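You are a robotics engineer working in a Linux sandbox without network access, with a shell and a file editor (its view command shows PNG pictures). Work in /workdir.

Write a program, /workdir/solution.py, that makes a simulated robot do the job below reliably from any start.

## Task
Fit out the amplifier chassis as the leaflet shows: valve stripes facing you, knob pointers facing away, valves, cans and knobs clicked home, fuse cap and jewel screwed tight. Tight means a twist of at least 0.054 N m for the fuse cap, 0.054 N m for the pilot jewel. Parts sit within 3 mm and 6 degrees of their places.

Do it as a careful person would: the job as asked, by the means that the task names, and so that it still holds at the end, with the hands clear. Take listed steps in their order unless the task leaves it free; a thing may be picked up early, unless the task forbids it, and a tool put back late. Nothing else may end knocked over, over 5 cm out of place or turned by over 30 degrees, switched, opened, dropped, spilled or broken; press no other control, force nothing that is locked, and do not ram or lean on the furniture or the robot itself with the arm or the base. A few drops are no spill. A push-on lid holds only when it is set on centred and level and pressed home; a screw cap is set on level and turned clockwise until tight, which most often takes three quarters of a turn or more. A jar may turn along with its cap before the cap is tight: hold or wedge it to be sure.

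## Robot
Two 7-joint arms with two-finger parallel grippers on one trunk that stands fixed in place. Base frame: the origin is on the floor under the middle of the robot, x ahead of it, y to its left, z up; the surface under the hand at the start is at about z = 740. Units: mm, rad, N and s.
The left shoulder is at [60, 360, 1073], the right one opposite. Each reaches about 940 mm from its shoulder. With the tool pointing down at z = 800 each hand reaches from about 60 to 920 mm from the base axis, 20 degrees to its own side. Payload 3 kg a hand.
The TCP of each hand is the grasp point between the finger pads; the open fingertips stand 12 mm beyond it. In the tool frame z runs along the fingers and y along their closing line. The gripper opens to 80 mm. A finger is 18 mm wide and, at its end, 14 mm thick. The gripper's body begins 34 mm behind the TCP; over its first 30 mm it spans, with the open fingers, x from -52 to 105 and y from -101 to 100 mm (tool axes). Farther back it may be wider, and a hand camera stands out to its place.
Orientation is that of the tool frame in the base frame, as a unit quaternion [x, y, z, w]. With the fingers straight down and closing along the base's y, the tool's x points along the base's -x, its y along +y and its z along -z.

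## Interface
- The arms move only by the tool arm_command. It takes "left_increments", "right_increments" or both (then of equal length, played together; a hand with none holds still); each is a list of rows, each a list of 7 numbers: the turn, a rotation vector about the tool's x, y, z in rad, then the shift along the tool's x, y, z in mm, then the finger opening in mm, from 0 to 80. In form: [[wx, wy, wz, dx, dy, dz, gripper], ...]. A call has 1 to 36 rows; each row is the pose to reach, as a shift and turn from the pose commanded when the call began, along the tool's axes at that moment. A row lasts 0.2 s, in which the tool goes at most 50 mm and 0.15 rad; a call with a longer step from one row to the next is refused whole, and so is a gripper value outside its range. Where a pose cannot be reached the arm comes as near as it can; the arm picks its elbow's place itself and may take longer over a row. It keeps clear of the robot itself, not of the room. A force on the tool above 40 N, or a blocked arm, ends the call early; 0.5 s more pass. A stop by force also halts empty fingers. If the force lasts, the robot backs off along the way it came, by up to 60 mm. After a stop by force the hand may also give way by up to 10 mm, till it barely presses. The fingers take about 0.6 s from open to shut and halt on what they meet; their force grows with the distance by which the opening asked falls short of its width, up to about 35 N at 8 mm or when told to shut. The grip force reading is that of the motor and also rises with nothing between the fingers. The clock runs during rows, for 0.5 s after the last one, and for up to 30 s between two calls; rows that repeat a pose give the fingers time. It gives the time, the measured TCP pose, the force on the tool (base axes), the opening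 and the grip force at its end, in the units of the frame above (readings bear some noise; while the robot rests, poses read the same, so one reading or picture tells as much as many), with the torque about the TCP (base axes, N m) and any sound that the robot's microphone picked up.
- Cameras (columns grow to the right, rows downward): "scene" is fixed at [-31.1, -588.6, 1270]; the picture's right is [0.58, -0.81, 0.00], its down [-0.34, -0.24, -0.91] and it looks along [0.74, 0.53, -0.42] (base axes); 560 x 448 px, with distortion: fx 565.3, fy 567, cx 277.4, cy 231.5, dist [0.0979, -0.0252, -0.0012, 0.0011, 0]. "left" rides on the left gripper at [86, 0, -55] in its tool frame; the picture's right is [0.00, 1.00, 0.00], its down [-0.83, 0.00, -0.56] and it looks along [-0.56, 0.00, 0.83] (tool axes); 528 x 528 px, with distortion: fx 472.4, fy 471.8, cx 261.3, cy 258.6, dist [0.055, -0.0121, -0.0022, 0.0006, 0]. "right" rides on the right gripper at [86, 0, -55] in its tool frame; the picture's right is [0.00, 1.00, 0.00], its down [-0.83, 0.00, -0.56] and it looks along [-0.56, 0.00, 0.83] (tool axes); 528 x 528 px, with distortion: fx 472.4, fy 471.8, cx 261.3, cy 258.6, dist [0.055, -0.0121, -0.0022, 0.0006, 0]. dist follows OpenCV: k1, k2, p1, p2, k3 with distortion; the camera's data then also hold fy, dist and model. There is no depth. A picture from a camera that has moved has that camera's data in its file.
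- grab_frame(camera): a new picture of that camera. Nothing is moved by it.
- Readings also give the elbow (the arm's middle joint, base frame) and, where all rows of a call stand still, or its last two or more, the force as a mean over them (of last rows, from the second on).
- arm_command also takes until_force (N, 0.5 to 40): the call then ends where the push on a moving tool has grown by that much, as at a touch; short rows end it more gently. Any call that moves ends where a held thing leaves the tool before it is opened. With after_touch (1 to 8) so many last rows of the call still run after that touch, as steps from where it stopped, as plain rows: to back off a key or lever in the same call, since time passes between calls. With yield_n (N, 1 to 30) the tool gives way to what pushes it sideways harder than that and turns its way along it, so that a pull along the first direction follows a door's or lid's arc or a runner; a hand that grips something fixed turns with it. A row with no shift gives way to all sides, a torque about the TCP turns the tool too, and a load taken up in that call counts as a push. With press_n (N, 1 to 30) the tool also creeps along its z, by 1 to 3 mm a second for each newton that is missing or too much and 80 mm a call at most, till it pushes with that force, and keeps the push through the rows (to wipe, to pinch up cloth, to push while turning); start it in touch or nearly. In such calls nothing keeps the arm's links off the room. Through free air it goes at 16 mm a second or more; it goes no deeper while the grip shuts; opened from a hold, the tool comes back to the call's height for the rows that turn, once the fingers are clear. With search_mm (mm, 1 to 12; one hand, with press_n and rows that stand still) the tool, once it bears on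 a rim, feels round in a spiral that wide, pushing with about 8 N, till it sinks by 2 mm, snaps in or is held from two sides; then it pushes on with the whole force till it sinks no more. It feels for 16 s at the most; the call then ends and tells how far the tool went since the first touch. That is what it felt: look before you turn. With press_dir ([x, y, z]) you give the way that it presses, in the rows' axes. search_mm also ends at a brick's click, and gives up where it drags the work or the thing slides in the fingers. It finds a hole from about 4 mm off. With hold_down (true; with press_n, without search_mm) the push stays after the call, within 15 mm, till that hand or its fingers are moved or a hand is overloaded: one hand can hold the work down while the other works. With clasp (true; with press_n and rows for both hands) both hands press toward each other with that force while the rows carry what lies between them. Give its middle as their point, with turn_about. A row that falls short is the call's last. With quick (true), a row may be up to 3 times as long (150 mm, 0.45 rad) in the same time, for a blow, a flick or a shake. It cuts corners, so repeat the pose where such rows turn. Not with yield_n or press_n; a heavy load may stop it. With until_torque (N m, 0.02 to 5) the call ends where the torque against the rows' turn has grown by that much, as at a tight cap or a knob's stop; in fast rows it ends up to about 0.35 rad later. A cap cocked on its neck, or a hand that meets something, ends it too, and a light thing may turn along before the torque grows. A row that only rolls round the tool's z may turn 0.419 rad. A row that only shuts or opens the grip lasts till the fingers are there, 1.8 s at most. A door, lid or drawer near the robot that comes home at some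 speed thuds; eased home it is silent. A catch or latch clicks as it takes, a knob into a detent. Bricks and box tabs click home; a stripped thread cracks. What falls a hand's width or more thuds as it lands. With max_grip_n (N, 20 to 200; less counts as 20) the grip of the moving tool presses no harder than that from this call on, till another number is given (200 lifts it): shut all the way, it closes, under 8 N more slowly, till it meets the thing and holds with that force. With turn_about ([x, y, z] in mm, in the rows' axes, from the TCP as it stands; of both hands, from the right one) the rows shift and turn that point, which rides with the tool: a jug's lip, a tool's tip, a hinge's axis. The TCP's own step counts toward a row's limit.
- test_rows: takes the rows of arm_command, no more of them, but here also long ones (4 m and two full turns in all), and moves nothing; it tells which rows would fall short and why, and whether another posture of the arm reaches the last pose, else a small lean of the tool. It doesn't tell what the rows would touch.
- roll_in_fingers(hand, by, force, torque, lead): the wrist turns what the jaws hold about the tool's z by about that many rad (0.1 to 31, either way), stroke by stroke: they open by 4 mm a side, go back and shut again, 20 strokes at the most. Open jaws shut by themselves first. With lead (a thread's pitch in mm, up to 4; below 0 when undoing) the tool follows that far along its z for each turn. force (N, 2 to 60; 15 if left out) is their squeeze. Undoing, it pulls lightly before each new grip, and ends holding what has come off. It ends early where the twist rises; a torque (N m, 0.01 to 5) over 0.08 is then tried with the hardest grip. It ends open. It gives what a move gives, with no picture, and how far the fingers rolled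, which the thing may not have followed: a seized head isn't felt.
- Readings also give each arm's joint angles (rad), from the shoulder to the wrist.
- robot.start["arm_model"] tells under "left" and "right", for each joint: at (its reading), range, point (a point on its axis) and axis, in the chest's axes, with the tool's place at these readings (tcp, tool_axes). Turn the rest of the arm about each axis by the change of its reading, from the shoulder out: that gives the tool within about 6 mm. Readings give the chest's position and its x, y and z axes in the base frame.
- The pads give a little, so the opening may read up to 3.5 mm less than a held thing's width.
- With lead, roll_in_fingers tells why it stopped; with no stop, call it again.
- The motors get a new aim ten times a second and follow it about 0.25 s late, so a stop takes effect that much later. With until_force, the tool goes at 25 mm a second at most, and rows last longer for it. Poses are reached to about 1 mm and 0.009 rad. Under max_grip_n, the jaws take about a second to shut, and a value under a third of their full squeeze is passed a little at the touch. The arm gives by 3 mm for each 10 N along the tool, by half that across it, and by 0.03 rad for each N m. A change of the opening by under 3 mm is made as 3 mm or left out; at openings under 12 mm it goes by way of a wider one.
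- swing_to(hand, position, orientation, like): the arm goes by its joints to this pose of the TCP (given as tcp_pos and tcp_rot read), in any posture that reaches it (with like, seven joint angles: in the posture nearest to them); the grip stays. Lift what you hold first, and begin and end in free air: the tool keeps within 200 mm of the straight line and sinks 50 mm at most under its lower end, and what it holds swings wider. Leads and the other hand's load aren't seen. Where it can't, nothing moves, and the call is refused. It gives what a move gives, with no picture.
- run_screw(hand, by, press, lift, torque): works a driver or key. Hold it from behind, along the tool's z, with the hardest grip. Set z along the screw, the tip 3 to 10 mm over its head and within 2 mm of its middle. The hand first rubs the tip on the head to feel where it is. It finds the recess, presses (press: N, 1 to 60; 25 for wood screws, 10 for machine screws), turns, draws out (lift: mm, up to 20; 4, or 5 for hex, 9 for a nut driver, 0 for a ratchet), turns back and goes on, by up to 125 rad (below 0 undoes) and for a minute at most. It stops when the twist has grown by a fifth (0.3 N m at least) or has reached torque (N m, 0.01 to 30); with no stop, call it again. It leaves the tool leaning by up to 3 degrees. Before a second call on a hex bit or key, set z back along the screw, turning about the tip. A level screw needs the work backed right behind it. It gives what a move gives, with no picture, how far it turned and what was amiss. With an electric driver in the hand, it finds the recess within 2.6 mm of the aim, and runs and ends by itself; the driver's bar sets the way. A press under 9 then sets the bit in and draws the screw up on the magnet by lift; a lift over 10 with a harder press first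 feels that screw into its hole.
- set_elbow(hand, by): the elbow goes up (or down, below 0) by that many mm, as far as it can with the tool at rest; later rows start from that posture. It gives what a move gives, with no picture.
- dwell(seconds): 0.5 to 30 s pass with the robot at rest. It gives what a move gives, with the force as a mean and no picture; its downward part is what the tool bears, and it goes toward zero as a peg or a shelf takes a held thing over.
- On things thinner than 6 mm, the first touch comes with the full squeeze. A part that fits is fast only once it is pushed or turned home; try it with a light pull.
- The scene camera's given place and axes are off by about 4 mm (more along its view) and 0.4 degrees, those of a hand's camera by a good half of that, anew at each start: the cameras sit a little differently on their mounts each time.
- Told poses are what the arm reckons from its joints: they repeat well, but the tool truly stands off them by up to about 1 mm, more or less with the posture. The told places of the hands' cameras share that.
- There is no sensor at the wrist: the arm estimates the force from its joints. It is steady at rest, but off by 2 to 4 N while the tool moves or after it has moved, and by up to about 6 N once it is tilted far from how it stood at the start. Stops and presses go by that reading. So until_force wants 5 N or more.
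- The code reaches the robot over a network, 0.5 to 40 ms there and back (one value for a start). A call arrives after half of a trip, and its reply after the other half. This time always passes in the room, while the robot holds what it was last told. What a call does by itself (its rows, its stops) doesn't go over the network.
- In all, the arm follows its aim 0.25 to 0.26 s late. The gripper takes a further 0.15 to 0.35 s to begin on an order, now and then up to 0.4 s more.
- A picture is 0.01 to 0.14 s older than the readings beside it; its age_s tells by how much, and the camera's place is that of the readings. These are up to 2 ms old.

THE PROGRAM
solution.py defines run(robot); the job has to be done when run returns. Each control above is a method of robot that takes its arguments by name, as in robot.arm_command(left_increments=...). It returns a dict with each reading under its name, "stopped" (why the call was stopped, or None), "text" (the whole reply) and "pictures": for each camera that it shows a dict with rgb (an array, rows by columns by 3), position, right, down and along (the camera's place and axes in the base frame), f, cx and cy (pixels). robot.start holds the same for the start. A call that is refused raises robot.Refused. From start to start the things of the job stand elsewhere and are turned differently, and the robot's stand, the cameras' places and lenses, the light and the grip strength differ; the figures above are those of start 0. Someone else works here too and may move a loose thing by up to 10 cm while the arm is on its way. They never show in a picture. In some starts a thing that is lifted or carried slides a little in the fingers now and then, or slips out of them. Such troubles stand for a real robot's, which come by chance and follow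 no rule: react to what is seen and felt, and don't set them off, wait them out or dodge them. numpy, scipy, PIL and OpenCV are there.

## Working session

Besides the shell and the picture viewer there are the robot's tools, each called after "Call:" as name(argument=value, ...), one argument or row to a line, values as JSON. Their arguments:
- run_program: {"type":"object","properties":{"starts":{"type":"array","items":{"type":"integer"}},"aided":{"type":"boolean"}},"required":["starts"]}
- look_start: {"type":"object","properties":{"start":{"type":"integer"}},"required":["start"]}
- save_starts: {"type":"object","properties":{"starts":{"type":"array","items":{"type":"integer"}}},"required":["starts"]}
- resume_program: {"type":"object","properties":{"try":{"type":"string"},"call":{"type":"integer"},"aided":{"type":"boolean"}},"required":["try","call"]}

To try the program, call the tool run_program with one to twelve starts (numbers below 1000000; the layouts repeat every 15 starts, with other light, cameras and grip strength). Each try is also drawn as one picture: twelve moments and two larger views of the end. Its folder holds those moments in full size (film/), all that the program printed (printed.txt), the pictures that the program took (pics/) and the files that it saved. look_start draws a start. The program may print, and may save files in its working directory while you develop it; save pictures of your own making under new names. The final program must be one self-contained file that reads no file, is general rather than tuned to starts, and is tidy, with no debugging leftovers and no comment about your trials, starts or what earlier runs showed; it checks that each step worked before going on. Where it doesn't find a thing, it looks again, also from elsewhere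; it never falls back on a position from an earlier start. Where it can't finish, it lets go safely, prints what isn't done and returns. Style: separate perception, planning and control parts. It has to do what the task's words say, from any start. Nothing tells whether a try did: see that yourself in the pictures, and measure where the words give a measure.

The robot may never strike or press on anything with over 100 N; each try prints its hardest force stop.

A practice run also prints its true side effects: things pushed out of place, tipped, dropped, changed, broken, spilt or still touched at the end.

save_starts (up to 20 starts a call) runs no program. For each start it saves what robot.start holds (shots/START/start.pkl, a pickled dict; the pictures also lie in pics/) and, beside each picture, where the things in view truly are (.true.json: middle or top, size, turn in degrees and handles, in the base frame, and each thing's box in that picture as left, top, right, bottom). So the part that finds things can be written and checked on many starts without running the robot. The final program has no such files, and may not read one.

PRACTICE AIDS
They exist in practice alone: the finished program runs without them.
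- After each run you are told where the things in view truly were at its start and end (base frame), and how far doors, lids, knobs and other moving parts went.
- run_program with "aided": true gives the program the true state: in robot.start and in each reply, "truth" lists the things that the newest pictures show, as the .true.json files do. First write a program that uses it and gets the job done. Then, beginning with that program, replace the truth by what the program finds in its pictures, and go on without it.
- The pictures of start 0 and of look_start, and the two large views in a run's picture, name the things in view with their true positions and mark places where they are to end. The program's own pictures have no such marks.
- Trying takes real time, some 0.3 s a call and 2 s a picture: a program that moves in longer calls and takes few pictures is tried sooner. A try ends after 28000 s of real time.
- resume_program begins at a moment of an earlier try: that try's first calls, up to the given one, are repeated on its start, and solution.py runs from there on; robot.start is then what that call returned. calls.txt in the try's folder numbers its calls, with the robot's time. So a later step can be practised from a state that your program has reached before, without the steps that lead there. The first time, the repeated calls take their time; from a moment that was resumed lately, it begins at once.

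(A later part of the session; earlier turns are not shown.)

```bash
cd /workdir/dev; cat src/42_grasps.py src/44_moves.py src/50_control.py
```

```text
# =============================================================================
# Planning: grasps
# =============================================================================

STANDOFF = 50.0
PLAY = 12.0             # by how much the jaws are wider than a part when they come or go


def hand_room(tools, opening, obstacles, enough=12.0, floor=0.0):
    """Clearance of a hand at tool poses, its body needing more than its fingers; exact only above the floor."""
    room = clearance(tools, finger_points(round(opening)), obstacles, enough)
    left = room > floor
    room[left] = np.minimum(room[left], clearance(tools[left], HAND_POINTS, obstacles, enough + 1) - 1)
    return room


def approach_room(tools, opening, obstacles, enough=12.0, floor=0.0):
    """Clearance of a hand on its straight way in to tool poses."""
    room = np.full(len(tools), enough)
    for back in (0, 10, 22, 36, STANDOFF):
        left = room > floor
        room[left] = np.minimum(room[left], hand_room(tools[left] @ shift(z=-back), opening, obstacles, enough, floor))
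    return room


def outside_hand(kind, grasps):
    return grasps[clearance(grasps, HAND_POINTS, kind.body) > 4]


@cache
def final_grasps(kind):
    """Grasps in which a part can be fitted, and the hand's camera sees its mark."""
    if kind is KNOB:
        return grasp_poses(*grid([kind.crown], (0, -12, 12, -20), np.arange(0, 360, 15)))
    rolls = (0, -12, 12, -25, 25, -38, 38) if kind in MARKED else np.arange(0, 360, 30)
    return grasp_poses(*grid([kind.crown], [0], rolls))


def is_final(kind, grasp):
    """Whether a grasp is near enough to a final one."""
    station = apply(grasp, Z * PAD_MIDDLE)[2] - kind.crown
    pitch, roll = np.degrees(np.arctan2([-grasp[2, 0], grasp[0, 1]], [-grasp[2, 2], -grasp[1, 1]]))
    return -12 < station < 8 and (-26 if kind is KNOB else -15) < pitch < 16 and (kind.family != "valve" or abs(roll) < 50)


def plan_seating(arm, seat, grip, obstacles, floor=0.5):
    """The tool pose that best puts a part so gripped on its seat, and how far it can be screwed from there; or None."""
    yaws = np.zeros(1) if seat.kind in MARKED else np.arange(360.0, 0.0, -5.0)
    tools = seat.pose @ turn(Z, yaws) @ inverse(grip)
    room = hand_room(tools, seat.kind.width + (PLAY if seat.fastening == SCREWED else 8), obstacles, 8)
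    if room.max() < floor or not is_final(seat.kind, inverse(grip)):
        return None
    joints, strain = postures(arm, tools, obstacles, shift(z=seat.entry + 25) @ tools)
    costs = np.where(room > floor, strain + 5 / np.maximum(room, floor), np.inf)
    for stroke in (120, 90, 60, 30) if seat.fastening == SCREWED else (0,):
        window = (np.arange(len(yaws))[:, None] + np.arange(stroke // 5 + 1)) % len(yaws)
        smooth = abs(np.diff(joints[window], axis=1)).max((1, 2), initial=0) < 0.5
        worst = np.where(smooth, costs[window].max(1), np.inf)
        if worst.min() < (4 if stroke > 30 else np.inf):
            return tools[worst.argmin()], stroke
    return None


def share_part(kind, held, visits):
    """Clearance between a hand that holds a part and then leaves, and another that comes to each of some grasps."""
    opening = kind.width + PLAY
    room = approach_room(visits, opening, hand_solids(held, opening), floor=2)
    for back in (20, STANDOFF):
        left = room > 2
        room[left] = np.minimum(room[left], hand_room(visits[left], opening, hand_solids(held @ shift(z=-back), opening), floor=2))
    return room


@cache
def relay_grasps(kind):
    """Grasps in which a long part is passed on (the final ones first), and which pairs of them go together."""
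    rolls, foot = np.arange(0, 360, 45), kind.waists[0]
    others = [grasp_poses(*grid([kind.crown], (0, -90), rolls)), grasp_poses(*grid([foot], (90, 135, 180), rolls))]
    grasps = np.concatenate([final_grasps(kind), outside_hand(kind, np.concatenate(others))])
    return grasps, np.array([share_part(kind, grasp, grasps) > 3 for grasp in grasps])


def upright_attitudes(kind, grasp):
    """Tilts and poses in which a hand can leave a part on the ground so that it comes to stand."""
    righting = unit(np.cross(axis(grasp), -Z))
    for tilt in (0, 10, 20) if kind.family == "small" else (0,):
        tilted = turn(righting, tilt)
        tilted = shift(z=-kind.lowest_line(tilted)[:, 2].min()) @ tilted
        if angle_between(axis(tilted @ grasp), -Z) < 58 and apply(tilted @ grasp, hand_points(kind.width + PLAY))[..., 2].min() > 1:
            yield tilt, tilted


class Routes:
    """For one seat: which final grasps each arm can use, and how many handovers other grasps are from them."""

    def __init__(self, arms, seat, obstacles):
        self.kind, finals = seat.kind, final_grasps(seat.kind)
        tried = finals if seat.kind in MARKED else finals[:1]
        self.usable = {arm.side: np.resize([bool(plan_seating(arm, seat, inverse(grasp), obstacles, 2)) for grasp in tried], len(finals))
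                       for arm in arms}
        self.by_hand = seat.kind.length > 60
        if self.by_hand:
            self.grasps, pairs = relay_grasps(seat.kind)
            self.steps = {side: np.r_[np.where(usable, 0.0, np.inf), np.full(len(self.grasps) - len(finals), np.inf)]
                          for side, usable in self.usable.items()}
            for side, other in [("left", "right"), ("right", "left")] * 3:
                self.steps[side] = np.minimum(self.steps[side], 1 + np.where(pairs, self.steps[other], np.inf).min(1))

    def visits(self, guest, held):
        """Grasps for the guest to take over a held part, the best first, and the handovers that they cost."""
        room = share_part(self.kind, held, self.grasps)
        cost = np.where(room > 3, 1 + self.steps[guest.side] + 1 / np.maximum(room, 3), np.inf) + np.arange(len(room)) / 1000
        order = np.argsort(cost)[:np.isfinite(cost).sum()]
        return self.grasps[order], cost[order]

    def effort(self, arm, guest, part, grasp):
        """Roughly how many changes of grip lie between picking a part in this grasp and fitting it."""
        known, askew = part.marked or self.kind not in MARKED, gap(final_grasps(self.kind), grasp)[1]
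        if known and is_final(self.kind, grasp) and self.usable[arm.side][askew.argmin()]:
            return askew.min() / 20
        if not self.by_hand:
            return 1.5 + min((tilt for tilt, _ in upright_attitudes(self.kind, grasp)), default=60) / 20
        guesses = [0] if known else (0, 50, -50)
        return np.mean([min(self.visits(guest, turn(Z, -guess) @ grasp)[1].min(initial=9), 9) for guess in guesses])


def pick_grasps(part, skews):
    """Grasps from above for a part as it lies or stands, and how much less sure each is than the best.

    Jaws that come skewed turn the part square to themselves as they shut."""
    kind = part.kind
    up = inverse(part.pose)[:3, :3] @ Z
    facing_up = np.degrees(np.arctan2(up[1], up[0]))
    if kind.family == "small":
        pitches, backs = (12, 20, 28, 36, 44, 52, 62, 75, 90, 105, 120), (0, 2.5, 5.5)
    else:
        pitches, backs = (30, 45, 60, 75, 90, 105, 120, 135), (0, 3, 5.5)
    if stands(part.pose):
        rolls = np.arange(0, 360, 30 if kind in (CAP, JEWEL) else 15)
        stations, pitches = [kind.crown, kind.crown + 5, *[w for w in kind.waists if w > 40]], [0, *pitches[:4]]
    else:
        rolls, stations = facing_up + np.arange(-40, 41, 10), kind.waists
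    station, pitch, roll, back, skew, mirrored = grid(stations, pitches, rolls, backs, skews, (0, 1))
    grasps = grasp_poses(station, pitch * (1 - 2 * mirrored), roll + 180 * mirrored) @ shift(z=-back) @ turn(Z, skew)
    lean = angle_between(axis(part.pose @ grasps), -Z)
    sideways = np.degrees(np.arcsin(np.clip(abs((part.pose @ grasps)[:, 2, 1]), 0, 1)))
    overhang = np.maximum(abs(station - kind.length / 2) - (kind.length / 2 - 14), 0) * (kind.length > 60)
    doubt = back / 3.5 + abs(skew) / 8 + (lean / 50) ** 2 + sideways / 25 + overhang / 6 + 0.8 * (stands(part.pose) & (station > kind.crown))
    keep = (lean < 62) & ~((pitch == 0) & (mirrored == 1))
    keep[keep] = clearance(grasps[keep], HAND_POINTS, kind.body) > 4
    return grasps[keep], doubt[keep]


@dataclass
class Pick:
    arm: object
    part: Part
    grasp: np.ndarray
    opening: float
    cost: float
    effort: float


def clear_grasps(part, obstacles, skews=(0,)):
    """The grasps for which the hand has room, the surest first, with their openings and costs."""
    grasps, doubt = pick_grasps(part, skews)
    tools = part.pose @ grasps
    ground = [solid for solid in obstacles if solid in (TABLE, MAT)]
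    others = [solid for solid in obstacles if solid not in ground and solid.distance(part.middle[None])[0] < 330]
    shuts = clearance(tools, finger_points(round(part.kind.width)), others + ground, 1) > 0
    costs, openings = np.full(len(grasps), np.inf), np.zeros(len(grasps))
    for play in (14, 9, 5):
        opening, left = part.kind.width + play, np.flatnonzero(shuts & (costs > doubt + 6 / (play / 2)))
        above = hand_room(tools[left], opening, ground, 4)
        left, above = left[above > 0.6], above[above > 0.6]
        room = np.minimum(approach_room(tools[left], opening, others, 7, 0.8), play / 2 - 11 * abs(grasps[left, 2, 1]))
        cost = np.where(room > 0.8, doubt[left] + 6 / np.maximum(room, 0.8) + 1 / (above + 0.5), np.inf)
        better = cost < costs[left]
        costs[left[better]], openings[left[better]] = cost[better], opening
    order = np.argsort(costs)[:np.isfinite(costs).sum()]
    return grasps[order], openings[order], costs[order]


def plan_pick(arms, part, obstacles, effort):
    """The best way for either arm to pick a part up, or None."""
    found = clear_grasps(part, obstacles)
    if found[2].min(initial=np.inf) > 7 and not stands(part.pose):
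        found = clear_grasps(part, obstacles, (0, -12, 12))
    grasps, openings, costs = (column[:250] for column in found)
    if not len(grasps):
        return None
    tools, best = part.pose @ grasps, None
    for arm, guest in (arms, arms[::-1]):
        total = costs + 0.6 * postures(arm, tools, obstacles, tools @ shift(z=-STANDOFF), shift(z=STANDOFF) @ tools)[1]
        for i in np.argsort(total)[:60 if part.kind.length > 60 else None]:
            if total[i] < (best.cost if best else np.inf):
                changes = effort(arm, guest, part, grasps[i])
                if best is None or total[i] + 1.2 * changes < best.cost:
                    best = Pick(arm, part, grasps[i], openings[i], total[i] + 1.2 * changes, changes)
    return best


# =============================================================================
# Planning: lifting, dragging and setting down
# =============================================================================

def inset(points, level):
    """How far points lie inside the outline of what has its top at this level."""
    support = min(SUPPORTS, key=lambda solid: abs(origin(solid.pose)[2] + solid.half[2] - level))
    return (support.half[:2] - abs(points - origin(support.pose))[..., :2]).min(-1)


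def plan_lift(arm, obstacles):
    """The way up for a part just taken: straight, but out from under what overhangs it and in from the table's edge."""
    part, (distances, headings, heights) = arm.part, grid((0, 20, 40, 70), np.arange(0, 360, 30), (7, 22))
    keep = ((distances > 0) | (headings == 0)) & ((heights > 20) | ~stands(part.pose) | (part.kind.family == "small"))
    asides, out = circle(distances[keep, None], headings[keep]), heights[keep, None] * Z
    corners = np.stack([0 * out, out, asides + out + 8 * Z, asides + 70 * Z], 1)
    ways = shift(*np.moveaxis(corners, -1, 0)) @ arm.pose
    legs = blend(ways[:, 1:3, None], ways[:, 2:, None], np.linspace(0, 1, 7))
    room, overhead = (clearance(legs.reshape(-1, 4, 4), moving_points(arm), solids, 10).reshape(legs.shape[:3])
                      for solids in (obstacles, [LEAFLET]))
    squeeze = np.maximum(min(room[0, 0, 0] - 1, 4) - room.min((1, 2)), 0) + np.maximum(4 - overhead[:, 1].min(1), 0)
    brink = np.maximum(TABLE_EDGE + 100 - (part.middle + asides)[:, 0], 0)
    order = np.argsort(length(asides) / 25 + out[:, 2] / 50 + 3 * squeeze + brink / 10)
    return next((ways[i] for i in order if arm.chain.follow(np.concatenate([ways[i, :1], *legs[i]]), arm.joints) is not None), ways[0])


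def free_drags(part, obstacles):
    """Moves (along and across its axis) that a part can make on the ground, the shortest first, and their frame."""
    about = frame_along(Z, axis(part.pose), part.middle)
    distances, level, moves = np.arange(0.0, 170.0, 4.0), ground_level(part.middle), []
    for direction in circle(1, np.add.outer((0, 180), (0, -7, 7, -15, 15, -30, 30, -60, 60, 90)).ravel()):
        steps = distances[:, None] * (about[:3, :3] @ direction)
        room = clearance(shift(*(steps + 2.5 * Z).T) @ part.pose, part.kind.points, obstacles, 5)
        inside = inset(part.middle + steps, level)
        free = np.logical_and.accumulate((room > min(room[0], 0) - 1.5) & (inside > min(inside[0], 18) - 1))
        moves += [distances[i] * direction for i in (3, 5, 8, 11, 15, 20, 26, 33, 42) if free[i]]
    return sorted(moves, key=lambda move: length(move * [1, 1.6, 0])), about


def plan_drag(arms, part, obstacles):
    """How to drag a part with the shut fingers to where it can be picked: an arm and tool poses, or None.

    Across its axis the part rolls, and goes half as far as the fingers: so it is moved only a little at a time."""
    moves, about = free_drags(part, obstacles)
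    best_cost, best = np.inf, None
    for move in moves:
        cost = length(move) / 25
        if cost > best_cost - 1.5:
            break
        cost += clear_grasps(Part(part.kind, shift(*about[:3, :3] @ move) @ part.pose), obstacles)[2].min(initial=np.inf)
        if cost < best_cost:
            whole = move * min(1, 13 / max(abs(move[1]), 1e-6))
            strokes = (plan_drag_stroke(arms, part, about, share * whole, obstacles) for share in (1, 0.6, 0.3) if share * length(whole) > 9)
            stroke = next(filter(None, strokes), None)
            best_cost, best = (cost, stroke) if stroke else (best_cost, best)
    return best


def plan_drag_stroke(arms, part, about, move, obstacles):
    """The arm that best drags a part by this move, and its poses at the start and at the end; or None."""
    offset, yaw, lean = grid(np.array([0, -0.25, 0.25]) * part.kind.length, np.arange(0, 360, 15), (0, -20, 20))
    spots = apply(part.pose, part.kind.middle + offset[:, None] * Z) + Z * part.kind.width / 2 - about[:3, 1] * move[1] / 2
    starts = shift(*spots.T) @ turn(Z, yaw) @ turn(Y, lean) @ FLIP @ shift(z=-12)
    travel = about[:3, :3] @ (move * [1, 2, 0])
    room = np.min([hand_room(shift(*travel * done) @ starts, 0, obstacles) for done in np.linspace(0, 1, 5)], 0)
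    cost = 12 / np.maximum(room, 0.1) + abs(offset) / 15 + abs(lean) / 20
    best_cost, best, starts, cost = np.inf, None, starts[room > 2], cost[room > 2]
    for arm in arms if len(starts) else ():
        total = cost + postures(arm, starts, obstacles, shift(z=STANDOFF) @ starts, shift(*travel) @ starts)[1]
        if total.min() < best_cost:
            best_cost, best = total.min(), (arm, starts[total.argmin()], shift(*travel) @ starts[total.argmin()])
    return best


def resting_poses(part, obstacles):
    """Ways to leave the held part, the handiest first: upright if the grip allows it, lying, or with one end raised.

    Each is a stack of poses in the open, with their costs."""
    kind, tool = part.kind, inverse(part.grip)
    others = [solid for solid in obstacles if solid not in (TABLE, MAT)]
    spots = np.stack(grid(np.arange(-140, 221, 20), np.arange(-340, 341, 20), [MAT_LEVEL]), -1)
    spots = spots[cloud_clearance(spots[:, None] + 12 * Z, others, 50) > kind.width / 2 + 12]
    yaws = turn(Z, np.arange(0, 360, 30))

    def spread(attitude):
        poses = (shift(*spots.T)[:, None] @ yaws @ attitude).reshape(-1, 4, 4)
        room = np.minimum(clearance(poses, kind.points, others, 70), inset(apply(poses, [0 * Z, kind.length * Z]), MAT_LEVEL).min(1) + 5)
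        return poses[room > 12], 40 / room[room > 12]

    for _, attitude in upright_attitudes(kind, tool):
        holders = holder_poses(kind)
        if len(holders):
            holders = holders[clearance(shift(z=18) @ holders, kind.points, obstacles) > 1]
            yield (holders[:, None] @ yaws).reshape(-1, 4, 4), np.zeros(len(yaws) * len(holders))
        else:
            yield spread(attitude)
    lying = inverse(frame_along((0.3 * tool[:3, 0] - axis(tool)) * [1, 1, 0], Z, kind.middle))
    for tilt in (0, 12, 24):
        tilted = turn(Y, tilt * np.sign(axis(tool)[2])) @ lying
        yield spread(shift(z=-kind.lowest_line(tilted)[:, 2].min()) @ tilted)


def plan_set_down(arm, arms, obstacles, effort):
    """The pose at which the held part is best left to be picked up again (if effort is given), or None."""
    part, others = arm.part, [solid for solid in obstacles if solid not in (TABLE, MAT)]
    for poses, costs in resting_poses(part, obstacles):
        tools = poses @ inverse(part.grip)
        clear = clearance(tools, hand_points(part.kind.width + PLAY), [MAT], 2) > -4
        clear[clear] = approach_room(tools[clear], part.kind.width + PLAY, others, floor=5) > 5
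        if clear.any():
            poses, tools = poses[clear], tools[clear]
            costs = costs[clear] + postures(arm, tools, obstacles, shift(z=STANDOFF) @ tools, tools @ shift(z=-STANDOFF))[1]
            if np.isfinite(costs).any():
                return best_to_pick(part, poses, costs, arms, obstacles, effort) if effort else poses[costs.argmin()]
    return None


def best_to_pick(part, poses, costs, arms, obstacles, effort):
    """Of some cheap and unlike poses for a part, the one from which it is best picked up again."""
    best_cost, best = np.inf, None
    for _ in range(8):
        i = costs.argmin()
        if not np.isfinite(costs[i]) or best_cost < 4:
            break
        pick = plan_pick(arms, Part(part.kind, poses[i], marked=part.marked), obstacles, effort)
        total = pick.cost + 2 * pick.effort if pick else 50
        if total < best_cost:
            best_cost, best = total, poses[i]
        distances, angles = gap(poses[i], poses)
        costs = np.where((distances < 120) & (angles < 50), np.inf, costs)
    return best


# =============================================================================
# Control: one arm
# =============================================================================

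class Trouble(Exception):
    """A step did not work out."""


class Lost(Trouble):
    """A part is not where it was thought to be."""


class Arm:
    """One arm with its gripper and camera."""

    MOST_ROWS = 36
    GIVE = 0.35         # mm by which the arm gives way to each newton along the tool

    def __init__(self, robot, side):
        self.robot, self.side, self.reading = robot, side, robot.start
        self.base, self.jaws, self.mount, self.mat_tone = np.eye(4), WIDE_OPEN, CAMERA, None
        self.chain, self.part, self.sounds = None, None, []
        self.failed = []        # poses at which steps for the present seat have gone wrong
        self.reckon_from(np.eye(4))

    def reckon_from(self, place):
        """Makes this pose the origin of all poses that the arm takes and tells."""
        start = self.robot.start
        self.base = inverse(place) @ self.base
        chest = frame(np.array(start["chest axes"], float).T, start["chest position"])
        self.chain = Chain(start["arm_model"][self.side], self.base @ chest)

    def read(self, name):
        return np.array(self.reading[f"{self.side}_{name}"], float)

    @property
    def pose(self):
        return self.base @ frame(Rotation.from_quat(self.read("tcp_rot")).as_matrix(), self.read("tcp_pos"))

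    @property
    def joints(self):
        return self.read("joint angles")

    @property
    def opening(self):
        return float(self.read("opening"))

    @property
    def force(self):
        return self.base[:3, :3] @ self.read("force")

    def send(self, control, **arguments):
        try:
            self.reading = control(**arguments)
        except self.robot.Refused as refusal:
            raise Trouble(f"a move of the {self.side} arm was refused: {refusal}") from refusal
        self.sounds += [line for line in self.reading["text"].splitlines() if line.startswith("heard")]
        if self.part and not self.jaws and (not self.grips(self.part.kind) or "left the tool" in (self.reading["stopped"] or "")):
            kind, self.part = self.part.kind, None
            self.set_jaws(kind.width + PLAY)
            raise Lost(f"the {kind.name} left the {self.side} hand")

    def grips(self, kind):
        """Whether the shut jaws stand as far apart as a part of this kind is wide."""
        return max(kind.width - 8, 2.0) < self.opening < kind.width + 4

    def raise_elbow(self):
        """Brings the elbow, which strays as the hand moves about, back to its highest place."""
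        highest = self.chain.solve(self.pose[None], self.joints, rewind=False)[0][0]
        rise = np.diff(self.chain.forward(np.array([self.joints, highest]))[1][:, 3, 2])[0]
        if rise > 8:
            before, t0 = self.pose, self.reading.get("clock", 0)  #D
            self.send(self.robot.set_elbow, hand=self.side, by=float(rise + 5))
            print('elbow', self.side, 'rise %.0f' % rise, 'off', np.round(self.joints - highest, 2).tolist(), 'moved', np.round(gap(before, self.pose), 2).tolist())  #D

    def command(self, poses, **options):
        """Sends one row for each pose; tells whether all of them ran."""
        for first in range(0, len(poses), self.MOST_ROWS):
            chunk = poses[first:first + self.MOST_ROWS]
            steps = inverse(self.pose) @ chunk
            rows = np.c_[rotation_vector(steps), origin(steps), np.full(len(chunk), self.jaws)]
            self.send(self.robot.arm_command, **{f"{self.side}_increments": rows.tolist()}, **options)
            distance, angle = gap(chunk[-1], self.pose)
            if self.reading["stopped"] or distance > 12 or angle > 4:
                return False
        return True

    def follow(self, path, speed=40.0, turn_speed=7.0, **options):
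        """Goes through the poses of a path after its first, which is about where the tool is."""
        return self.command(paced(np.r_[[self.pose], path[1:]], speed, turn_speed), **options)

    def move(self, goal, speed=40.0, turn_speed=7.0, **options):
        return self.follow(np.array([self.pose, goal]), speed, turn_speed, **options)

    def reach(self, goal, speed=15.0, within=0.25):
        """Moves to a pose in free air, and trims what is left over."""
        for _ in range(3):
            distance, angle = gap(self.pose, goal)
            if (distance < within and angle < within) or not self.move(goal, speed, 5.0):
                break
        return gap(self.pose, goal)[0] < 2.5

    def feel(self, goal, force, speed=5.0):
        """Moves towards a pose until something is in the way, and tells how far short of it that was."""
        for _ in range(4):
            before = gap(self.pose, goal)[0]
            if self.move(goal, speed, until_force=force) or before - gap(self.pose, goal)[0] < 1.0:
                break
        return gap(self.pose, goal)[0]

    def stay(self, rows=1, **options):
        return self.command(np.array([self.pose] * rows), **options)

    def set_jaws(self, opening, **options):
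        self.jaws = float(min(opening, WIDE_OPEN))
        self.stay(**options)

    def press(self, force, path=None, **options):
        """Pushes straight down, standing or along a path, and then takes the load off again."""
        self.command(np.array([self.pose] * 8) if path is None else path, press_n=force, press_dir=(-self.pose[2, :3]).tolist(), **options)
        print('   pressing', self.force, np.round(self.read("wrist_torque"), 2).tolist())  #D
        self.move(shift(z=self.GIVE * np.clip(self.force[2], 0, force)) @ self.pose, 2.5, until_force=5)

    def resists_twist(self, torque):
        """Whether what is between the fingers holds against this clockwise twist; the jaws end open."""
        self.send(self.robot.roll_in_fingers, hand=self.side, by=0.2, force=20, torque=torque, lead=THREAD_PITCH)
        return "twist" in (self.reading["stopped"] or "")

    def picture(self):
        return self.robot.grab_frame(camera=self.side)["pictures"][self.side]
```

```bash
cd /workdir/dev; cat src/55_bench.py src/60_skills.py src/70_task.py; cat debug.py
```

```text
# =============================================================================
# Control: moving about the bench and looking at it
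# =============================================================================

class Bench:
    """Both arms, and what they know of the things in front of them."""

    PARKS = {"left": shift(380, 560, 1170) @ turn(Y, 180), "right": shift(380, -500, 1170) @ turn(Y, 180)}
    UNEXPLORED = [Solid.box((200, -2000, 0), (2000, 2000, 900)), Solid.box((640, -2000, 0), (2000, 2000, 1030))]
    OVERVIEWS = [(610, 60), (520, -80), (520, 200), (700, 200), (700, -80)]
    SURVEY = {"right": [(-150, -90), (-110, -310), (0, -340), (110, -310)],
              "left": [(-150, 110), (-110, 350), (10, 380), (120, 320)]}

    def __init__(self, robot):
        self.arms = [Arm(robot, side) for side in ("right", "left")]
        self.scene = None

    def other(self, arm):
        return self.arms[arm is self.arms[0]]

    def obstacles(self, arm, *without):
        return (self.scene.obstacles(*without) if self.scene else self.UNEXPLORED) + arm_solids(self.other(arm))

    def travel(self, arm, goals, costs=0.0, detour=True):
        """Takes a hand to the best of some poses to which there is a way, if need be by way of its parking place."""
        obstacles, goals = self.obstacles(arm), np.reshape(goals, (-1, 4, 4))
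        for _ in range(3 if len(goals) else 0):
            arm.raise_elbow()
            joints, effort = postures(arm, goals, obstacles)
            order = np.argsort(effort + costs)[:min(np.isfinite(effort).sum(), 6)]
            way = next(filter(None, (plan_travel(arm, goals[i], joints[i], obstacles) for i in order)), None)
            if way:
                path, room = way
                room = ndimage.minimum_filter1d(room, 3)[1:]
                if arm.part:    # a load is set off gently
                    room = np.minimum(room, 9 + 0.12 * gap(path[0], path[1:])[0] + 0.3 * gap(path[0], path[1:])[1])
                if arm.follow(path, np.clip(1.3 * room, 7, 40), np.clip(0.4 * room, 3, 7)):
                    return arm.raise_elbow()
                print('travel short', arm.side, np.round(gap(path[-1], arm.pose)), np.round(arm.joints, 2).tolist())  #D
                if arm.reading["stopped"]:
                    raise Trouble(f"the {arm.side} arm was stopped on its way")
            if len(order) and detour and not self.parked(arm):
                print('detour', arm.side)  #D
                self.park(arm)
            elif not way:
                break
        if len(goals) == 1:
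            arm.failed.append(goals[0])
        raise Trouble(f"the {arm.side} arm has no way to go")

    def parked(self, arm):
        return gap(arm.pose, arm.base @ self.PARKS[arm.side])[0] < 70

    def park(self, arm):
        if not self.parked(arm):
            yaws, rises = grid((0, -45, 45, -90, 90), (0, 60))
            places = shift(z=rises) @ arm.base @ self.PARKS[arm.side] @ turn(Z, yaws)
            self.travel(arm, places, abs(yaws) / 60 + rises / 60, detour=False)

    def view(self, arm):
        hands = [solid.at(arm.pose) for solid in fingers(arm.opening)]
        other = self.other(arm)
        hands += hand_solids(other.pose, other.opening) + link_solids(other.chain, other.joints)
        return View(arm.picture(), arm.pose, arm.mount, hands, CHASSIS if self.scene else (), arm.mat_tone)

    def look(self, arm, target, distance, tilt=0.0, azimuth=180.0, roll=None, without=()):
        """A view of a target from about the wished side, in a list that is empty if the arm cannot get there."""
        goals, costs = plan_looks(arm, np.array(target, float), distance, tilt, azimuth, roll, self.obstacles(arm, *without))
        try:
            self.travel(arm, goals, costs)
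        except Trouble:
            return []
        return [self.view(arm)]

    def find_chassis(self):
        """Makes the chassis the origin of all poses."""
        for arm, around in itertools.product(self.arms, self.OVERVIEWS):
            self.park(self.other(arm))
            for view in self.look(arm, (*around, TABLE_HEIGHT - TABLE_LEVEL), 450, 20, roll=0):
                chassis = find_chassis(view, around)
                if chassis is not None:
                    for each in self.arms:
                        each.reckon_from(chassis)
                    self.scene = Scene()
                    return
        raise Trouble("the chassis is nowhere to be seen")

    def calibrate(self, arm):
        """Measures where the arm's camera sits on its hand, and where the chassis stands for this arm."""
        own = 1 if arm.side == "left" else -1
        angles = [(34, 180, 0), (34, 230, 50), (34, 130, -50), (8, 180, 0), (25, 180 - own * 90, -own * 90),
                  (12, 180 - own * 20, 180), (48, 180 - own * 20, -own * 20)]
        views = []
        for distance in (270, 320):
            for angle in angles:
                views += self.look(arm, (30, 20, SOCKET_TOP + 1), distance, *angle)
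            found = calibrate(views, np.eye(4))
            if found:
                arm.mount = found[0]
                return arm.reckon_from(found[1])
        raise Trouble(f"the {arm.side} camera could not be calibrated")

    def survey_views(self, arm, tilt=0.0):
        self.park(self.other(arm))
        views = [view for spot in self.SURVEY[arm.side] for view in self.look(arm, (*spot, MAT_LEVEL + 1), 370, tilt)]
        if views and arm.mat_tone is None:
            arm.mat_tone = measure_mat_tone(views)
        for view in views:
            view.mat_tone = arm.mat_tone
        return views

    def explore(self):
        """Finds the chassis, calibrates both arms on it, and finds the parts."""
        self.find_chassis()
        views = []
        for arm in self.arms:
            self.park(self.other(arm))
            self.calibrate(arm)
            views += self.survey_views(arm)
        self.scene.update(views, survey=True)

    def survey(self, tilt):
        self.scene.update([view for arm in self.arms for view in self.survey_views(arm, tilt)], survey=True)

    def inspect(self, arm, part):
        """Looks closely at a part from two sides, and returns it as it is then found."""
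        self.park(self.other(arm))
        along = 90.0 if stands(part.pose) else heading(frame_along(Z, axis(part.pose), part.middle))
        side = along + (90 if part.kind.family == "valve" or stands(part.pose) else 0)
        distance = 140 + 0.4 * part.kind.length
        views = [view for azimuth in (side, side + 180) for view in self.look(arm, part.middle + 6 * Z, distance, 35, azimuth, without=[part])]
        if not views:
            raise Trouble(f"the {part.kind.name} cannot be looked at")
        found = [fresh for fresh in self.scene.update(views) if fresh.kind is part.kind]
        if not found:
            found = self.look_around(arm, part)
        nearest = min(found, key=lambda fresh: length(fresh.middle - part.middle))
        if length(nearest.middle - part.middle) > 25:
            raise Trouble(f"the {part.kind.name} has been moved")
        nearest.read_mark(views)
        return nearest

    def look_around(self, arm, part):
        """Searches the surroundings of the place where a part was."""
        views = [view for azimuth in (130, 230) for view in self.look(arm, part.middle + 6 * Z, 320, 15, azimuth)]
        found = [fresh for fresh in self.scene.update(views) if fresh.kind is part.kind]
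        if not found:
            raise Lost(f"the {part.kind.name} is not where it was")
        return found


# =============================================================================
# Control: handling parts
# =============================================================================

class Hands:
    """The moves by which a part is picked up, shifted, passed on and put down."""

    FAINT = 0.13            # edges that agree less than this with a picture are not those of the part
    SURE = 0.40             # how well they should agree with two pictures before a second hand takes hold

    def __init__(self, bench):
        self.bench, self.scene = bench, bench.scene

    def take(self, arm, part):
        """Shuts the jaws on a part."""
        arm.set_jaws(0, max_grip_n=200)
        print('take', arm.side, part.kind.name, 'opening', arm.opening)  #D
        if not arm.grips(part.kind):
            arm.failed.append(arm.pose)
            arm.set_jaws(max(arm.opening, part.kind.width) + 8)
            arm.move(arm.pose @ shift(z=-STANDOFF), 12)
            raise Trouble(f"the jaws did not shut on the {part.kind.name}")
        arm.part, part.grip = part, squared(inverse(arm.pose) @ part.pose)

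    def let_go(self, arm, play=PLAY):
        part, arm.part = arm.part, None
        part.pose, part.grip = arm.pose @ part.grip, None
        arm.set_jaws(part.kind.width + play)
        return part

    def check_grip(self, arm, *onlookers):
        """Measures how the part lies in the fingers, with the hand's own camera and those of other hands.

        Tells how well that agrees with the pictures, and whether they show the part's mark."""
        part, views = arm.part, [self.bench.view(each) for each in (arm, *onlookers)]
        grip, agreement = fit_in_hand(part.kind, arm.pose, part.grip, views)
        print('grip', arm.side, len(views), 'agree %.2f' % agreement, 'moved', apply(grip, part.kind.middle) - apply(part.grip, part.kind.middle), '%.1f deg' % angle_between(axis(grip), axis(part.grip)), GRIP(grip))  #D
        if agreement > self.FAINT:
            part.grip = grip
        part.pose = arm.pose @ part.grip
        mark_shown = part.read_mark(views)
        TRUTH(self.bench, part)  #D
        return agreement, mark_shown

    def pick_up(self, pick):
        arm, part = pick.arm, pick.part
        self.bench.park(self.bench.other(arm))
        arm.set_jaws(pick.opening)
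        self.bench.travel(arm, part.pose @ pick.grasp @ shift(z=-STANDOFF))
        view = self.bench.view(arm)
        neighbours = [solid for other in self.scene.loose if other is not part for solid in other.solids()]
        pose, agreement = track(part.kind, part.pose, view, neighbours)
        colour = colour_score(part.kind, pose[None], [Colours(view)])[0][0]
        print('track agree %.2f colour %.2f' % (agreement, colour), 'moved', apply(pose, part.kind.middle) - part.middle)  #D
        if agreement + 0.5 * colour < 0.25:
            raise Trouble(f"the {part.kind.name} has been moved")
        part.pose = pose
        goal = pose @ pick.grasp
        arm.reach(goal @ shift(z=-STANDOFF + 12), within=0.5)
        short = arm.feel(goal, 9)
        print('descent short %.1f' % short)  #D
        if short > 3.5:
            arm.failed.append(goal)
            arm.move(goal @ shift(z=-STANDOFF), 12)
            raise Trouble(f"the fingers met something on their way to the {part.kind.name}")
        self.take(arm, part)
        self.scene.loose.remove(part)
        arm.follow(plan_lift(arm, self.scene.obstacles()), np.array([5, 10, 15]))
        self.check_grip(arm)

    def drag(self, arm, start, end):
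        """Presses the shut fingertips on a part and draws it over the ground."""
        self.bench.park(self.bench.other(arm))
        arm.set_jaws(0)
        self.bench.travel(arm, shift(z=22) @ start)
        arm.feel(shift(z=-8) @ start, 5, 4)
        down = (-arm.pose[2, :3]).tolist()
        arm.stay(3, press_n=5, press_dir=down)
        arm.move(shift(*origin(end) - origin(start)) @ arm.pose, 2, press_n=5, press_dir=down)
        arm.follow(shift(z=np.array([0, 4, 45])) @ arm.pose, np.array([1, 15]))

    def set_down(self, arm, effort=None):
        """Leaves the held part in the open, where it can be picked up in a better grasp."""
        self.bench.park(self.bench.other(arm))
        pose = plan_set_down(arm, self.bench.arms, self.scene.obstacles(), effort)
        if pose is None:
            raise Trouble(f"there is no room to set the {arm.part.kind.name} down")
        self.bench.travel(arm, shift(z=35) @ pose @ inverse(arm.part.grip))
        self.check_grip(arm)
        goal = pose @ turn(Z, heading(inverse(pose) @ arm.part.pose)) @ inverse(arm.part.grip)
        arm.reach(shift(z=20) @ goal, within=0.5)
        arm.feel(shift(z=-3) @ goal, 6, 3)
        self.scene.loose.append(self.let_go(arm))
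        arm.move(arm.pose @ shift(z=-STANDOFF), 12)

    def meet(self, holder, guest, visits):
        """Brings the guest before the held part, for the first of the visits that can be made; returns that one."""
        opening = holder.part.kind.width + PLAY
        guest.set_jaws(opening)
        for visit in visits[:10]:
            meetings = plan_meetings(holder, guest, visit, STANDOFF, opening, self.scene.obstacles())
            for hold, wait in itertools.islice(meetings, 3):
                try:
                    if max(gap(holder.pose, hold)) > 1:
                        if clearance(hold[None], moving_points(holder), arm_solids(guest), 60)[0] < 50 or gap(holder.pose, guest.pose)[0] < 200:
                            self.bench.park(guest)
                        self.bench.travel(holder, hold)
                    self.bench.travel(guest, wait)
                    return visit
                except Lost:
                    raise
                except Trouble as trouble:
                    print('meet:', trouble)  #D
                    continue
        raise Trouble(f"the hands cannot meet at the {holder.part.kind.name}")

    def hand_over(self, holder, visits):
        """Passes the part to the other hand, unless what that hand sees of it calls for another plan."""
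        guest, part = self.bench.other(holder), holder.part
        print('visits', [GRIP(inverse(v)) for v in visits[:3]])  #D
        visit = self.meet(holder, guest, visits)
        planned = part.grip
        if self.check_grip(holder, guest)[0] < self.SURE - 0.03 * len(holder.failed):
            holder.failed.append(holder.pose)
            raise Trouble(f"the {part.kind.name} cannot be made out in the {holder.side} hand")
        distance, angle = gap(planned @ shift(*part.kind.middle), part.grip @ shift(*part.kind.middle))
        if distance > 6 or angle > 9 or share_part(part.kind, inverse(part.grip), visit[None])[0] < 2:
            return
        goal = part.pose @ visit
        guest.reach(goal @ shift(z=-STANDOFF + 10), within=0.5)
        if guest.feel(goal, 10) > 4:
            guest.failed.append(goal)
            guest.move(goal @ shift(z=-STANDOFF), 12)
            raise Trouble(f"the {guest.side} hand met something on its way to the {part.kind.name}")
        self.take(guest, part)
        holder.part = None
        holder.set_jaws(part.kind.width + PLAY)
        holder.move(holder.pose @ shift(z=-STANDOFF), 12)
        guest.stay()
        self.bench.park(holder)
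        self.check_grip(guest)


class Fitter:
    """The moves by which a held part is made fast in its seat."""

    NUDGES = [(0, 0), (1, 0), (-1, 0), (0, 1), (0, -1), (2, 0), (-2, 0)]    # in units of the seat's play, x towards the camera
    PUSH = 26               # N
    SCREW_GRIP = 26         # N; at this the fingers slip long before a thread strips
    TIGHT = 0.08            # N m

    def __init__(self, hands):
        self.hands, self.bench, self.scene, self.redone = hands, hands.bench, hands.scene, []

    @staticmethod
    def height(arm, seat):
        """How far the held part stands above its seat."""
        return origin(arm.pose @ arm.part.grip)[2] - origin(seat.pose)[2]

    def lift_out(self, arm, seat):
        arm.move(shift(z=seat.entry + 12 - self.height(arm, seat)) @ arm.pose, 5)

    def aim(self, arm, seat):
        """Measures the grip anew above a seat, and returns the tool pose that puts the part on it."""
        part, mark_shown = arm.part, self.hands.check_grip(arm)[1]
        goal = seat.pose @ turn(Z, 0 if seat.kind in MARKED else heading(part.pose)) @ inverse(part.grip)
        room = hand_room(goal[None], seat.kind.width + 6, self.scene.around(seat), floor=-1)[0]
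        if room < -1 or not is_final(seat.kind, inverse(part.grip)) or (seat.kind in MARKED and not mark_shown):
            raise Trouble(f"the {seat.kind.name} has slid in the fingers")
        return goal

    def enter(self, arm, seat):
        """Lowers the part until it rests in its seat, trying a little to each side if it does not go in."""
        for attempt, nudge_by in enumerate(self.NUDGES):
            goal = self.aim(arm, seat)
            goal = shift(*apply(turn(Z, heading(goal)), seat.play * np.array([*nudge_by, 0]))) @ goal
            arm.reach(shift(z=seat.entry + 4) @ goal, 6)
            arm.feel(shift(z=-1.5) @ goal, 7, 3)
            print('touch at %.1f' % self.height(arm, seat), 'nudge', nudge_by, arm.force)  #D
            if seat.kind is FUSE and attempt > 2 and self.height(arm, seat) > seat.catch:
                arm.press(8, search_mm=2)
            if self.height(arm, seat) < seat.catch:
                return
            self.lift_out(arm, seat)
        raise Trouble(f"the {seat} does not go in")

    def push_home(self, arm, seat):
        """Presses the part until it clicks.  If it sticks, it is rocked about its axis, and gripped anew if it can stand."""
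        arm.sounds.clear()
        about = shift(*origin(seat.pose))
        for rock in (0, 2.5, 5):
            if rock:
                arm.press(14, about @ turn(Z, rock * np.sin(np.linspace(0, 2 * np.pi, 17))) @ inverse(about) @ arm.pose)
            if rock and self.height(arm, seat) < seat.entry - 7.5:
                arm.set_jaws(seat.kind.width + 4)
                arm.set_jaws(0)
            arm.press(30 if rock else self.PUSH)
            print('pressed', rock, 'to %.1f' % self.height(arm, seat), arm.sounds, arm.force)  #D
            if any("snap" in sound or "click" in sound for sound in arm.sounds):
                return
        self.lift_out(arm, seat)
        raise Trouble(f"the {seat} did not click")

    def screw_home(self, arm, seat, stroke):
        """Turns the part clockwise, stroke by stroke, and tells whether it came to hold against the twist asked for."""
        about = frame_along(Z, X, origin(arm.pose @ arm.part.grip))
        start, angles = inverse(about) @ arm.pose, np.linspace(0, -stroke, stroke // 6 + 1)
        for turned in range(0, 2 * THREAD_TURN, stroke):
            path = about @ turn(Z, angles) @ shift(z=-np.minimum(turned - angles, THREAD_TURN) / 360 * THREAD_PITCH) @ start
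            tight = turned >= THREAD_TURN and arm.move(path[1], turn_speed=7.5) and arm.resists_twist(self.TIGHT)
            if turned:
                arm.move(path[0], turn_speed=7.5)
                arm.set_jaws(0)
            arm.follow(path[:3] if tight else path, turn_speed=7.5, max_grip_n=self.SCREW_GRIP)
            arm.set_jaws(seat.kind.width + 8)
            print('stroke from', turned, 'tight', tight, arm.force, arm.sounds)  #D
            if tight:
                return True
        return False

    def look_at_seat(self, arm, seat):
        """The part as the hand's camera shows it in its seat, and whether it is home and turned as it should be."""
        view = self.bench.view(arm)
        pose, agreement = track(seat.kind, seat.pose, view, self.scene.installed())
        part = Part(seat.kind, pose)
        part.read_mark([view])
        off = inverse(seat.pose) @ part.pose
        print('SEATED', seat, 'agree %.2f' % agreement, 'off', origin(off), 'tilt %.1f yaw %.1f' % (angle_between(axis(off), Z), heading(off)))  #D
        TRUTH(self.bench, part)  #D
        return part, agreement > 0.2 and origin(off)[2] < 2.2 and (not part.marked or abs(heading(off)) < 4.5)

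    def install(self, arm, seat, tool, stroke):
        """Puts the held part on its seat, makes it fast, and checks it; one that sits badly is taken off again."""
        self.bench.park(self.bench.other(arm))
        self.bench.travel(arm, shift(z=seat.entry + 12) @ tool)
        self.enter(arm, seat)
        if seat.fastening == CLICKED:
            self.push_home(arm, seat)
        tight = seat.fastening == SCREWED and self.screw_home(arm, seat, stroke)
        part, seated = self.hands.let_go(arm, 8), arm.pose
        arm.follow(shift(z=np.array([0, 20, 50])) @ seated, np.array([6, 15]))
        seen, right = self.look_at_seat(arm, seat)
        if not (right or tight) and self.redone.count(seat) < 2:
            self.redone.append(seat)
            if seen.marked:
                part.roll(heading(inverse(part.pose) @ seen.pose))
            arm.feel(seated, 9)
            self.hands.take(arm, part)
            self.lift_out(arm, seat)
            raise Trouble(f"the {seat} did not sit right")
        if not right:
            print(f"The {seat} could not be seen to sit right.")
        if seat.fastening == SCREWED and not tight:
            print(f"The {seat} could not be felt to be tight.")
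        self.scene.fitted[seat] = Part(seat.kind, seat.pose)


# =============================================================================
# The job
# =============================================================================

class Job:
    """Fits one part after the other, and gets over what goes wrong on the way."""

    MOST_STEPS = 36

    def __init__(self, bench):
        self.bench, self.scene, self.hands = bench, bench.scene, Hands(bench)
        self.fitter = Fitter(self.hands)
        self.surveys, self.unfound = 0, self.scene.missing()
        self.setbacks = 0       # steps that have failed in the present grip

    @property
    def holder(self):
        return next((arm for arm in self.bench.arms if arm.part), None)

    def plan_pick(self, part, routes):
        return plan_pick(self.bench.arms, part, self.scene.obstacles(part), routes.effort)

    def fetch(self, routes):
        """Picks up the handiest part for a seat, or drags one to where that can be done."""
        parts = [part for part in self.scene.loose if part.kind is routes.kind]
        if not parts or self.scene.missing() > self.unfound:
            self.surveys += 1
            self.bench.survey(15 * (self.surveys % 3))
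            self.unfound = self.scene.missing()
            return
        picks = [pick for pick in (self.plan_pick(part, routes) for part in parts) if pick]
        pick = min(picks, key=lambda pick: pick.cost, default=None)
        part = pick.part if pick else parts[0]
        arm = pick.arm if pick else min(self.bench.arms, key=lambda arm: length(arm.chain.points[0] - part.middle))
        part = self.bench.inspect(arm, part)
        TRUTH(self.bench, part)  #D
        pick = self.plan_pick(part, routes)
        print('PICK', pick and (pick.arm.side, GRIP(inverse(pick.grasp)), pick.opening, 'cost %.1f effort %.1f' % (pick.cost, pick.effort)))  #D
        if pick is None or pick.cost - 1.2 * pick.effort > 9:
            drag = plan_drag(self.bench.arms, part, self.scene.obstacles(part))
            print('DRAG', drag and (drag[0].side, origin(drag[1]), origin(drag[2])))  #D
            if drag:
                self.hands.drag(*drag)
                part.pose = shift(*0.7 * (origin(drag[2]) - origin(drag[1]))) @ part.pose
                return
        if pick is None:
            raise Trouble(f"the {part.kind.name} cannot be got at")
        self.hands.pick_up(pick)

    def step(self, seat, routes):
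        """Does what brings a part nearer to its seat; a grip that keeps failing is given up."""
        arm = self.holder
        if arm is None:
            return self.fetch(routes)
        if self.setbacks < 2 and (arm.part.marked or seat.kind not in MARKED):
            seating = plan_seating(arm, seat, arm.part.grip, self.scene.around(seat))
            if seating:
                return self.fitter.install(arm, seat, *seating)
        if self.setbacks < 4 and routes.by_hand:
            visits = routes.visits(self.bench.other(arm), inverse(arm.part.grip))[0]
            if len(visits):
                return self.hands.hand_over(arm, visits)
        self.hands.set_down(arm, routes.effort)

    def fit(self, seat):
        """Tells whether the seat got its part."""
        print('=====', seat)  #D
        for arm in self.bench.arms:
            arm.failed.clear()
        routes = Routes(self.bench.arms, seat, self.scene.around(seat))
        for _ in range(self.MOST_STEPS):
            holder = self.holder
            try:
                self.step(seat, routes)
            except Trouble as trouble:
                print(f"{seat}: {trouble}")
                self.setbacks += 1
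            if self.holder is None or self.holder is not holder:
                self.setbacks = 0
            if seat in self.scene.fitted:
                return True
            if OVERTIME(): return False  #D
        return False

    def finish(self):
        """Puts down what is still held, and takes both hands away."""
        for arm in self.bench.arms:
            try:
                if arm.part:
                    self.hands.set_down(arm)
                self.bench.park(arm)
            except Trouble as trouble:
                print(trouble)


def run(robot):
    bench = Bench(robot)
    try:
        bench.explore()
    except Trouble as trouble:
        print(f"Nothing was fitted: {trouble}.")
        return
    job = Job(bench)
    SHOW(bench)  #D
    for seat in SEATS:
        if SKIP(seat): continue  #D
        if not job.fit(seat):
            GIVE_UP(job, seat)  #D
            break
    job.finish()
    missing = [str(seat) for seat in SEATS if seat not in bench.scene.fitted]
    print("Not done: " + ", ".join(missing) if missing else "All parts are fitted.")

# ---------------------------------------------------------------- development only
import builtins as _b, pickle as _pk, time as _time, traceback as _tb
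np.set_printoptions(precision=1,suppress=True,linewidth=200)
_logf=None
def print(*a,**k):
    global _logf
    if _logf is None: _logf=open('log.txt','w')
    _b.print('[%d %.0f]'%(_Rec.n,_Rec.clock),*a,**k,file=_logf,flush=True)
class _Rec:
    n=0; clock=0; truth=None
    def __init__(s,r):
        s._r=r; s.start=r.start; s.Refused=r.Refused; s.f=open('rec.pkl','wb'); s._put('start',{},r.start)
    def _put(s,name,kw,r):
        d={k:v for k,v in r.items() if k!='pictures'}
        d['pictures']={c:{k:v for k,v in p.items() if k!='rgb'} for c,p in (r.get('pictures') or {}).items()}
        _pk.dump((name,kw,d),s.f); s.f.flush()
        if r.get('truth'): _Rec.truth=r['truth']
        _Rec.clock=r.get('clock',_Rec.clock)
    def __getattr__(s,name):
        def call(**kw):
            try: r=getattr(s._r,name)(**kw)
            except s._r.Refused as e:
                print('REFUSED',name,e); _pk.dump((name,kw,{'refused':str(e)}),s.f); raise
            _Rec.n+=1; s._put(name,kw,r)
            ex=[l for l in r['text'].split('\n') if l and not l.startswith(('left_','right_','chest','clock','left joints','right joints','taken','every row','stops so far')) and 'changed by as much' not in l]
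            if ex: print('   >>',name,[e[:160] for e in ex])
            return r
        return call
def GRIP(grip):
    g=inverse(grip); a=-axis(g); pitch=angle_between(a,Z); cam=g[:3,0]
    return 's%.0f p%.0f r%.0f'%(apply(g,Z*3)[2],pitch*np.sign(-g[2,0]+1e-6),np.degrees(np.arctan2(-g[0,1],g[1,1]))%360-180)
def TRUTH(bench,part):
    a=bench.arms[0] if not bench.arms[1].part else bench.arms[1]
    mine='%s %s ax %s mk %s%.0f'%(part.kind.name.split()[0],part.middle,np.round(axis(part.pose),2).tolist(),'' if part.marked else '?',heading(part.pose))
    T=[t for t in (_Rec.truth or []) if t['name']==part.kind.name]
    if not T: print('   mine',mine); return
    t=min(T,key=lambda t:length(apply(a.base,np.array(t['centre'],float))-part.middle))
    print('   mine',mine,'| err',part.middle-apply(a.base,np.array(t['centre'],float)),'true yaw',t['yaw'],'tilt',t['tilt'],'my tilt %.0f'%angle_between(axis(part.pose),Z))
def SHOW(bench):
    for a in bench.arms: print(a.side,'chassis',origin(inverse(a.base)),'mount',origin(a.mount))
    print('loose',[(p.kind.name.split()[0][:4]+p.kind.name.split()[-1][0],*p.middle[:2].astype(int).tolist()) for p in bench.scene.loose])
def GIVE_UP(job,seat): print('GAVE UP',seat); _b.print('GAVE UP',seat)
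LIMIT=2800; ONLY=None
def OVERTIME(): return _Rec.clock>LIMIT
def SKIP(seat): return ONLY is not None and SEATS.index(seat) not in ONLY
_view=Bench.view
def _logged_view(self,arm):
    v=_view(self,arm)
    _pk.dump(('view',{},dict(refused=1,side=arm.side,tool=v.tool,mount=v.mount,base=arm.base,opening=arm.opening,mat_tone=arm.mat_tone,other=(self.other(arm).pose,self.other(arm).opening),n=_Rec.n,
        held=[(a.side,a.part.kind.name,a.part.grip,a.pose) for a in self.arms if a.part],loose=[(p.kind.name,p.pose) for p in self.scene.loose] if self.scene else [],
        fitted=[SEATS.index(s) for s in self.scene.fitted] if self.scene else [])),arm.robot.f)
    return v
Bench.view=_logged_view
_run=run
def run(robot):
    t=_time.time()
    try: _run(_Rec(robot))
    except Exception:
        print(_tb.format_exc()); _b.print(_tb.format_exc()[-600:])
    import resource; print('real %.0f cpu %.0f peak MB %d'%(_time.time()-t,_time.process_time(),resource.getrusage(resource.RUSAGE_SELF).ru_maxrss//1024))
```

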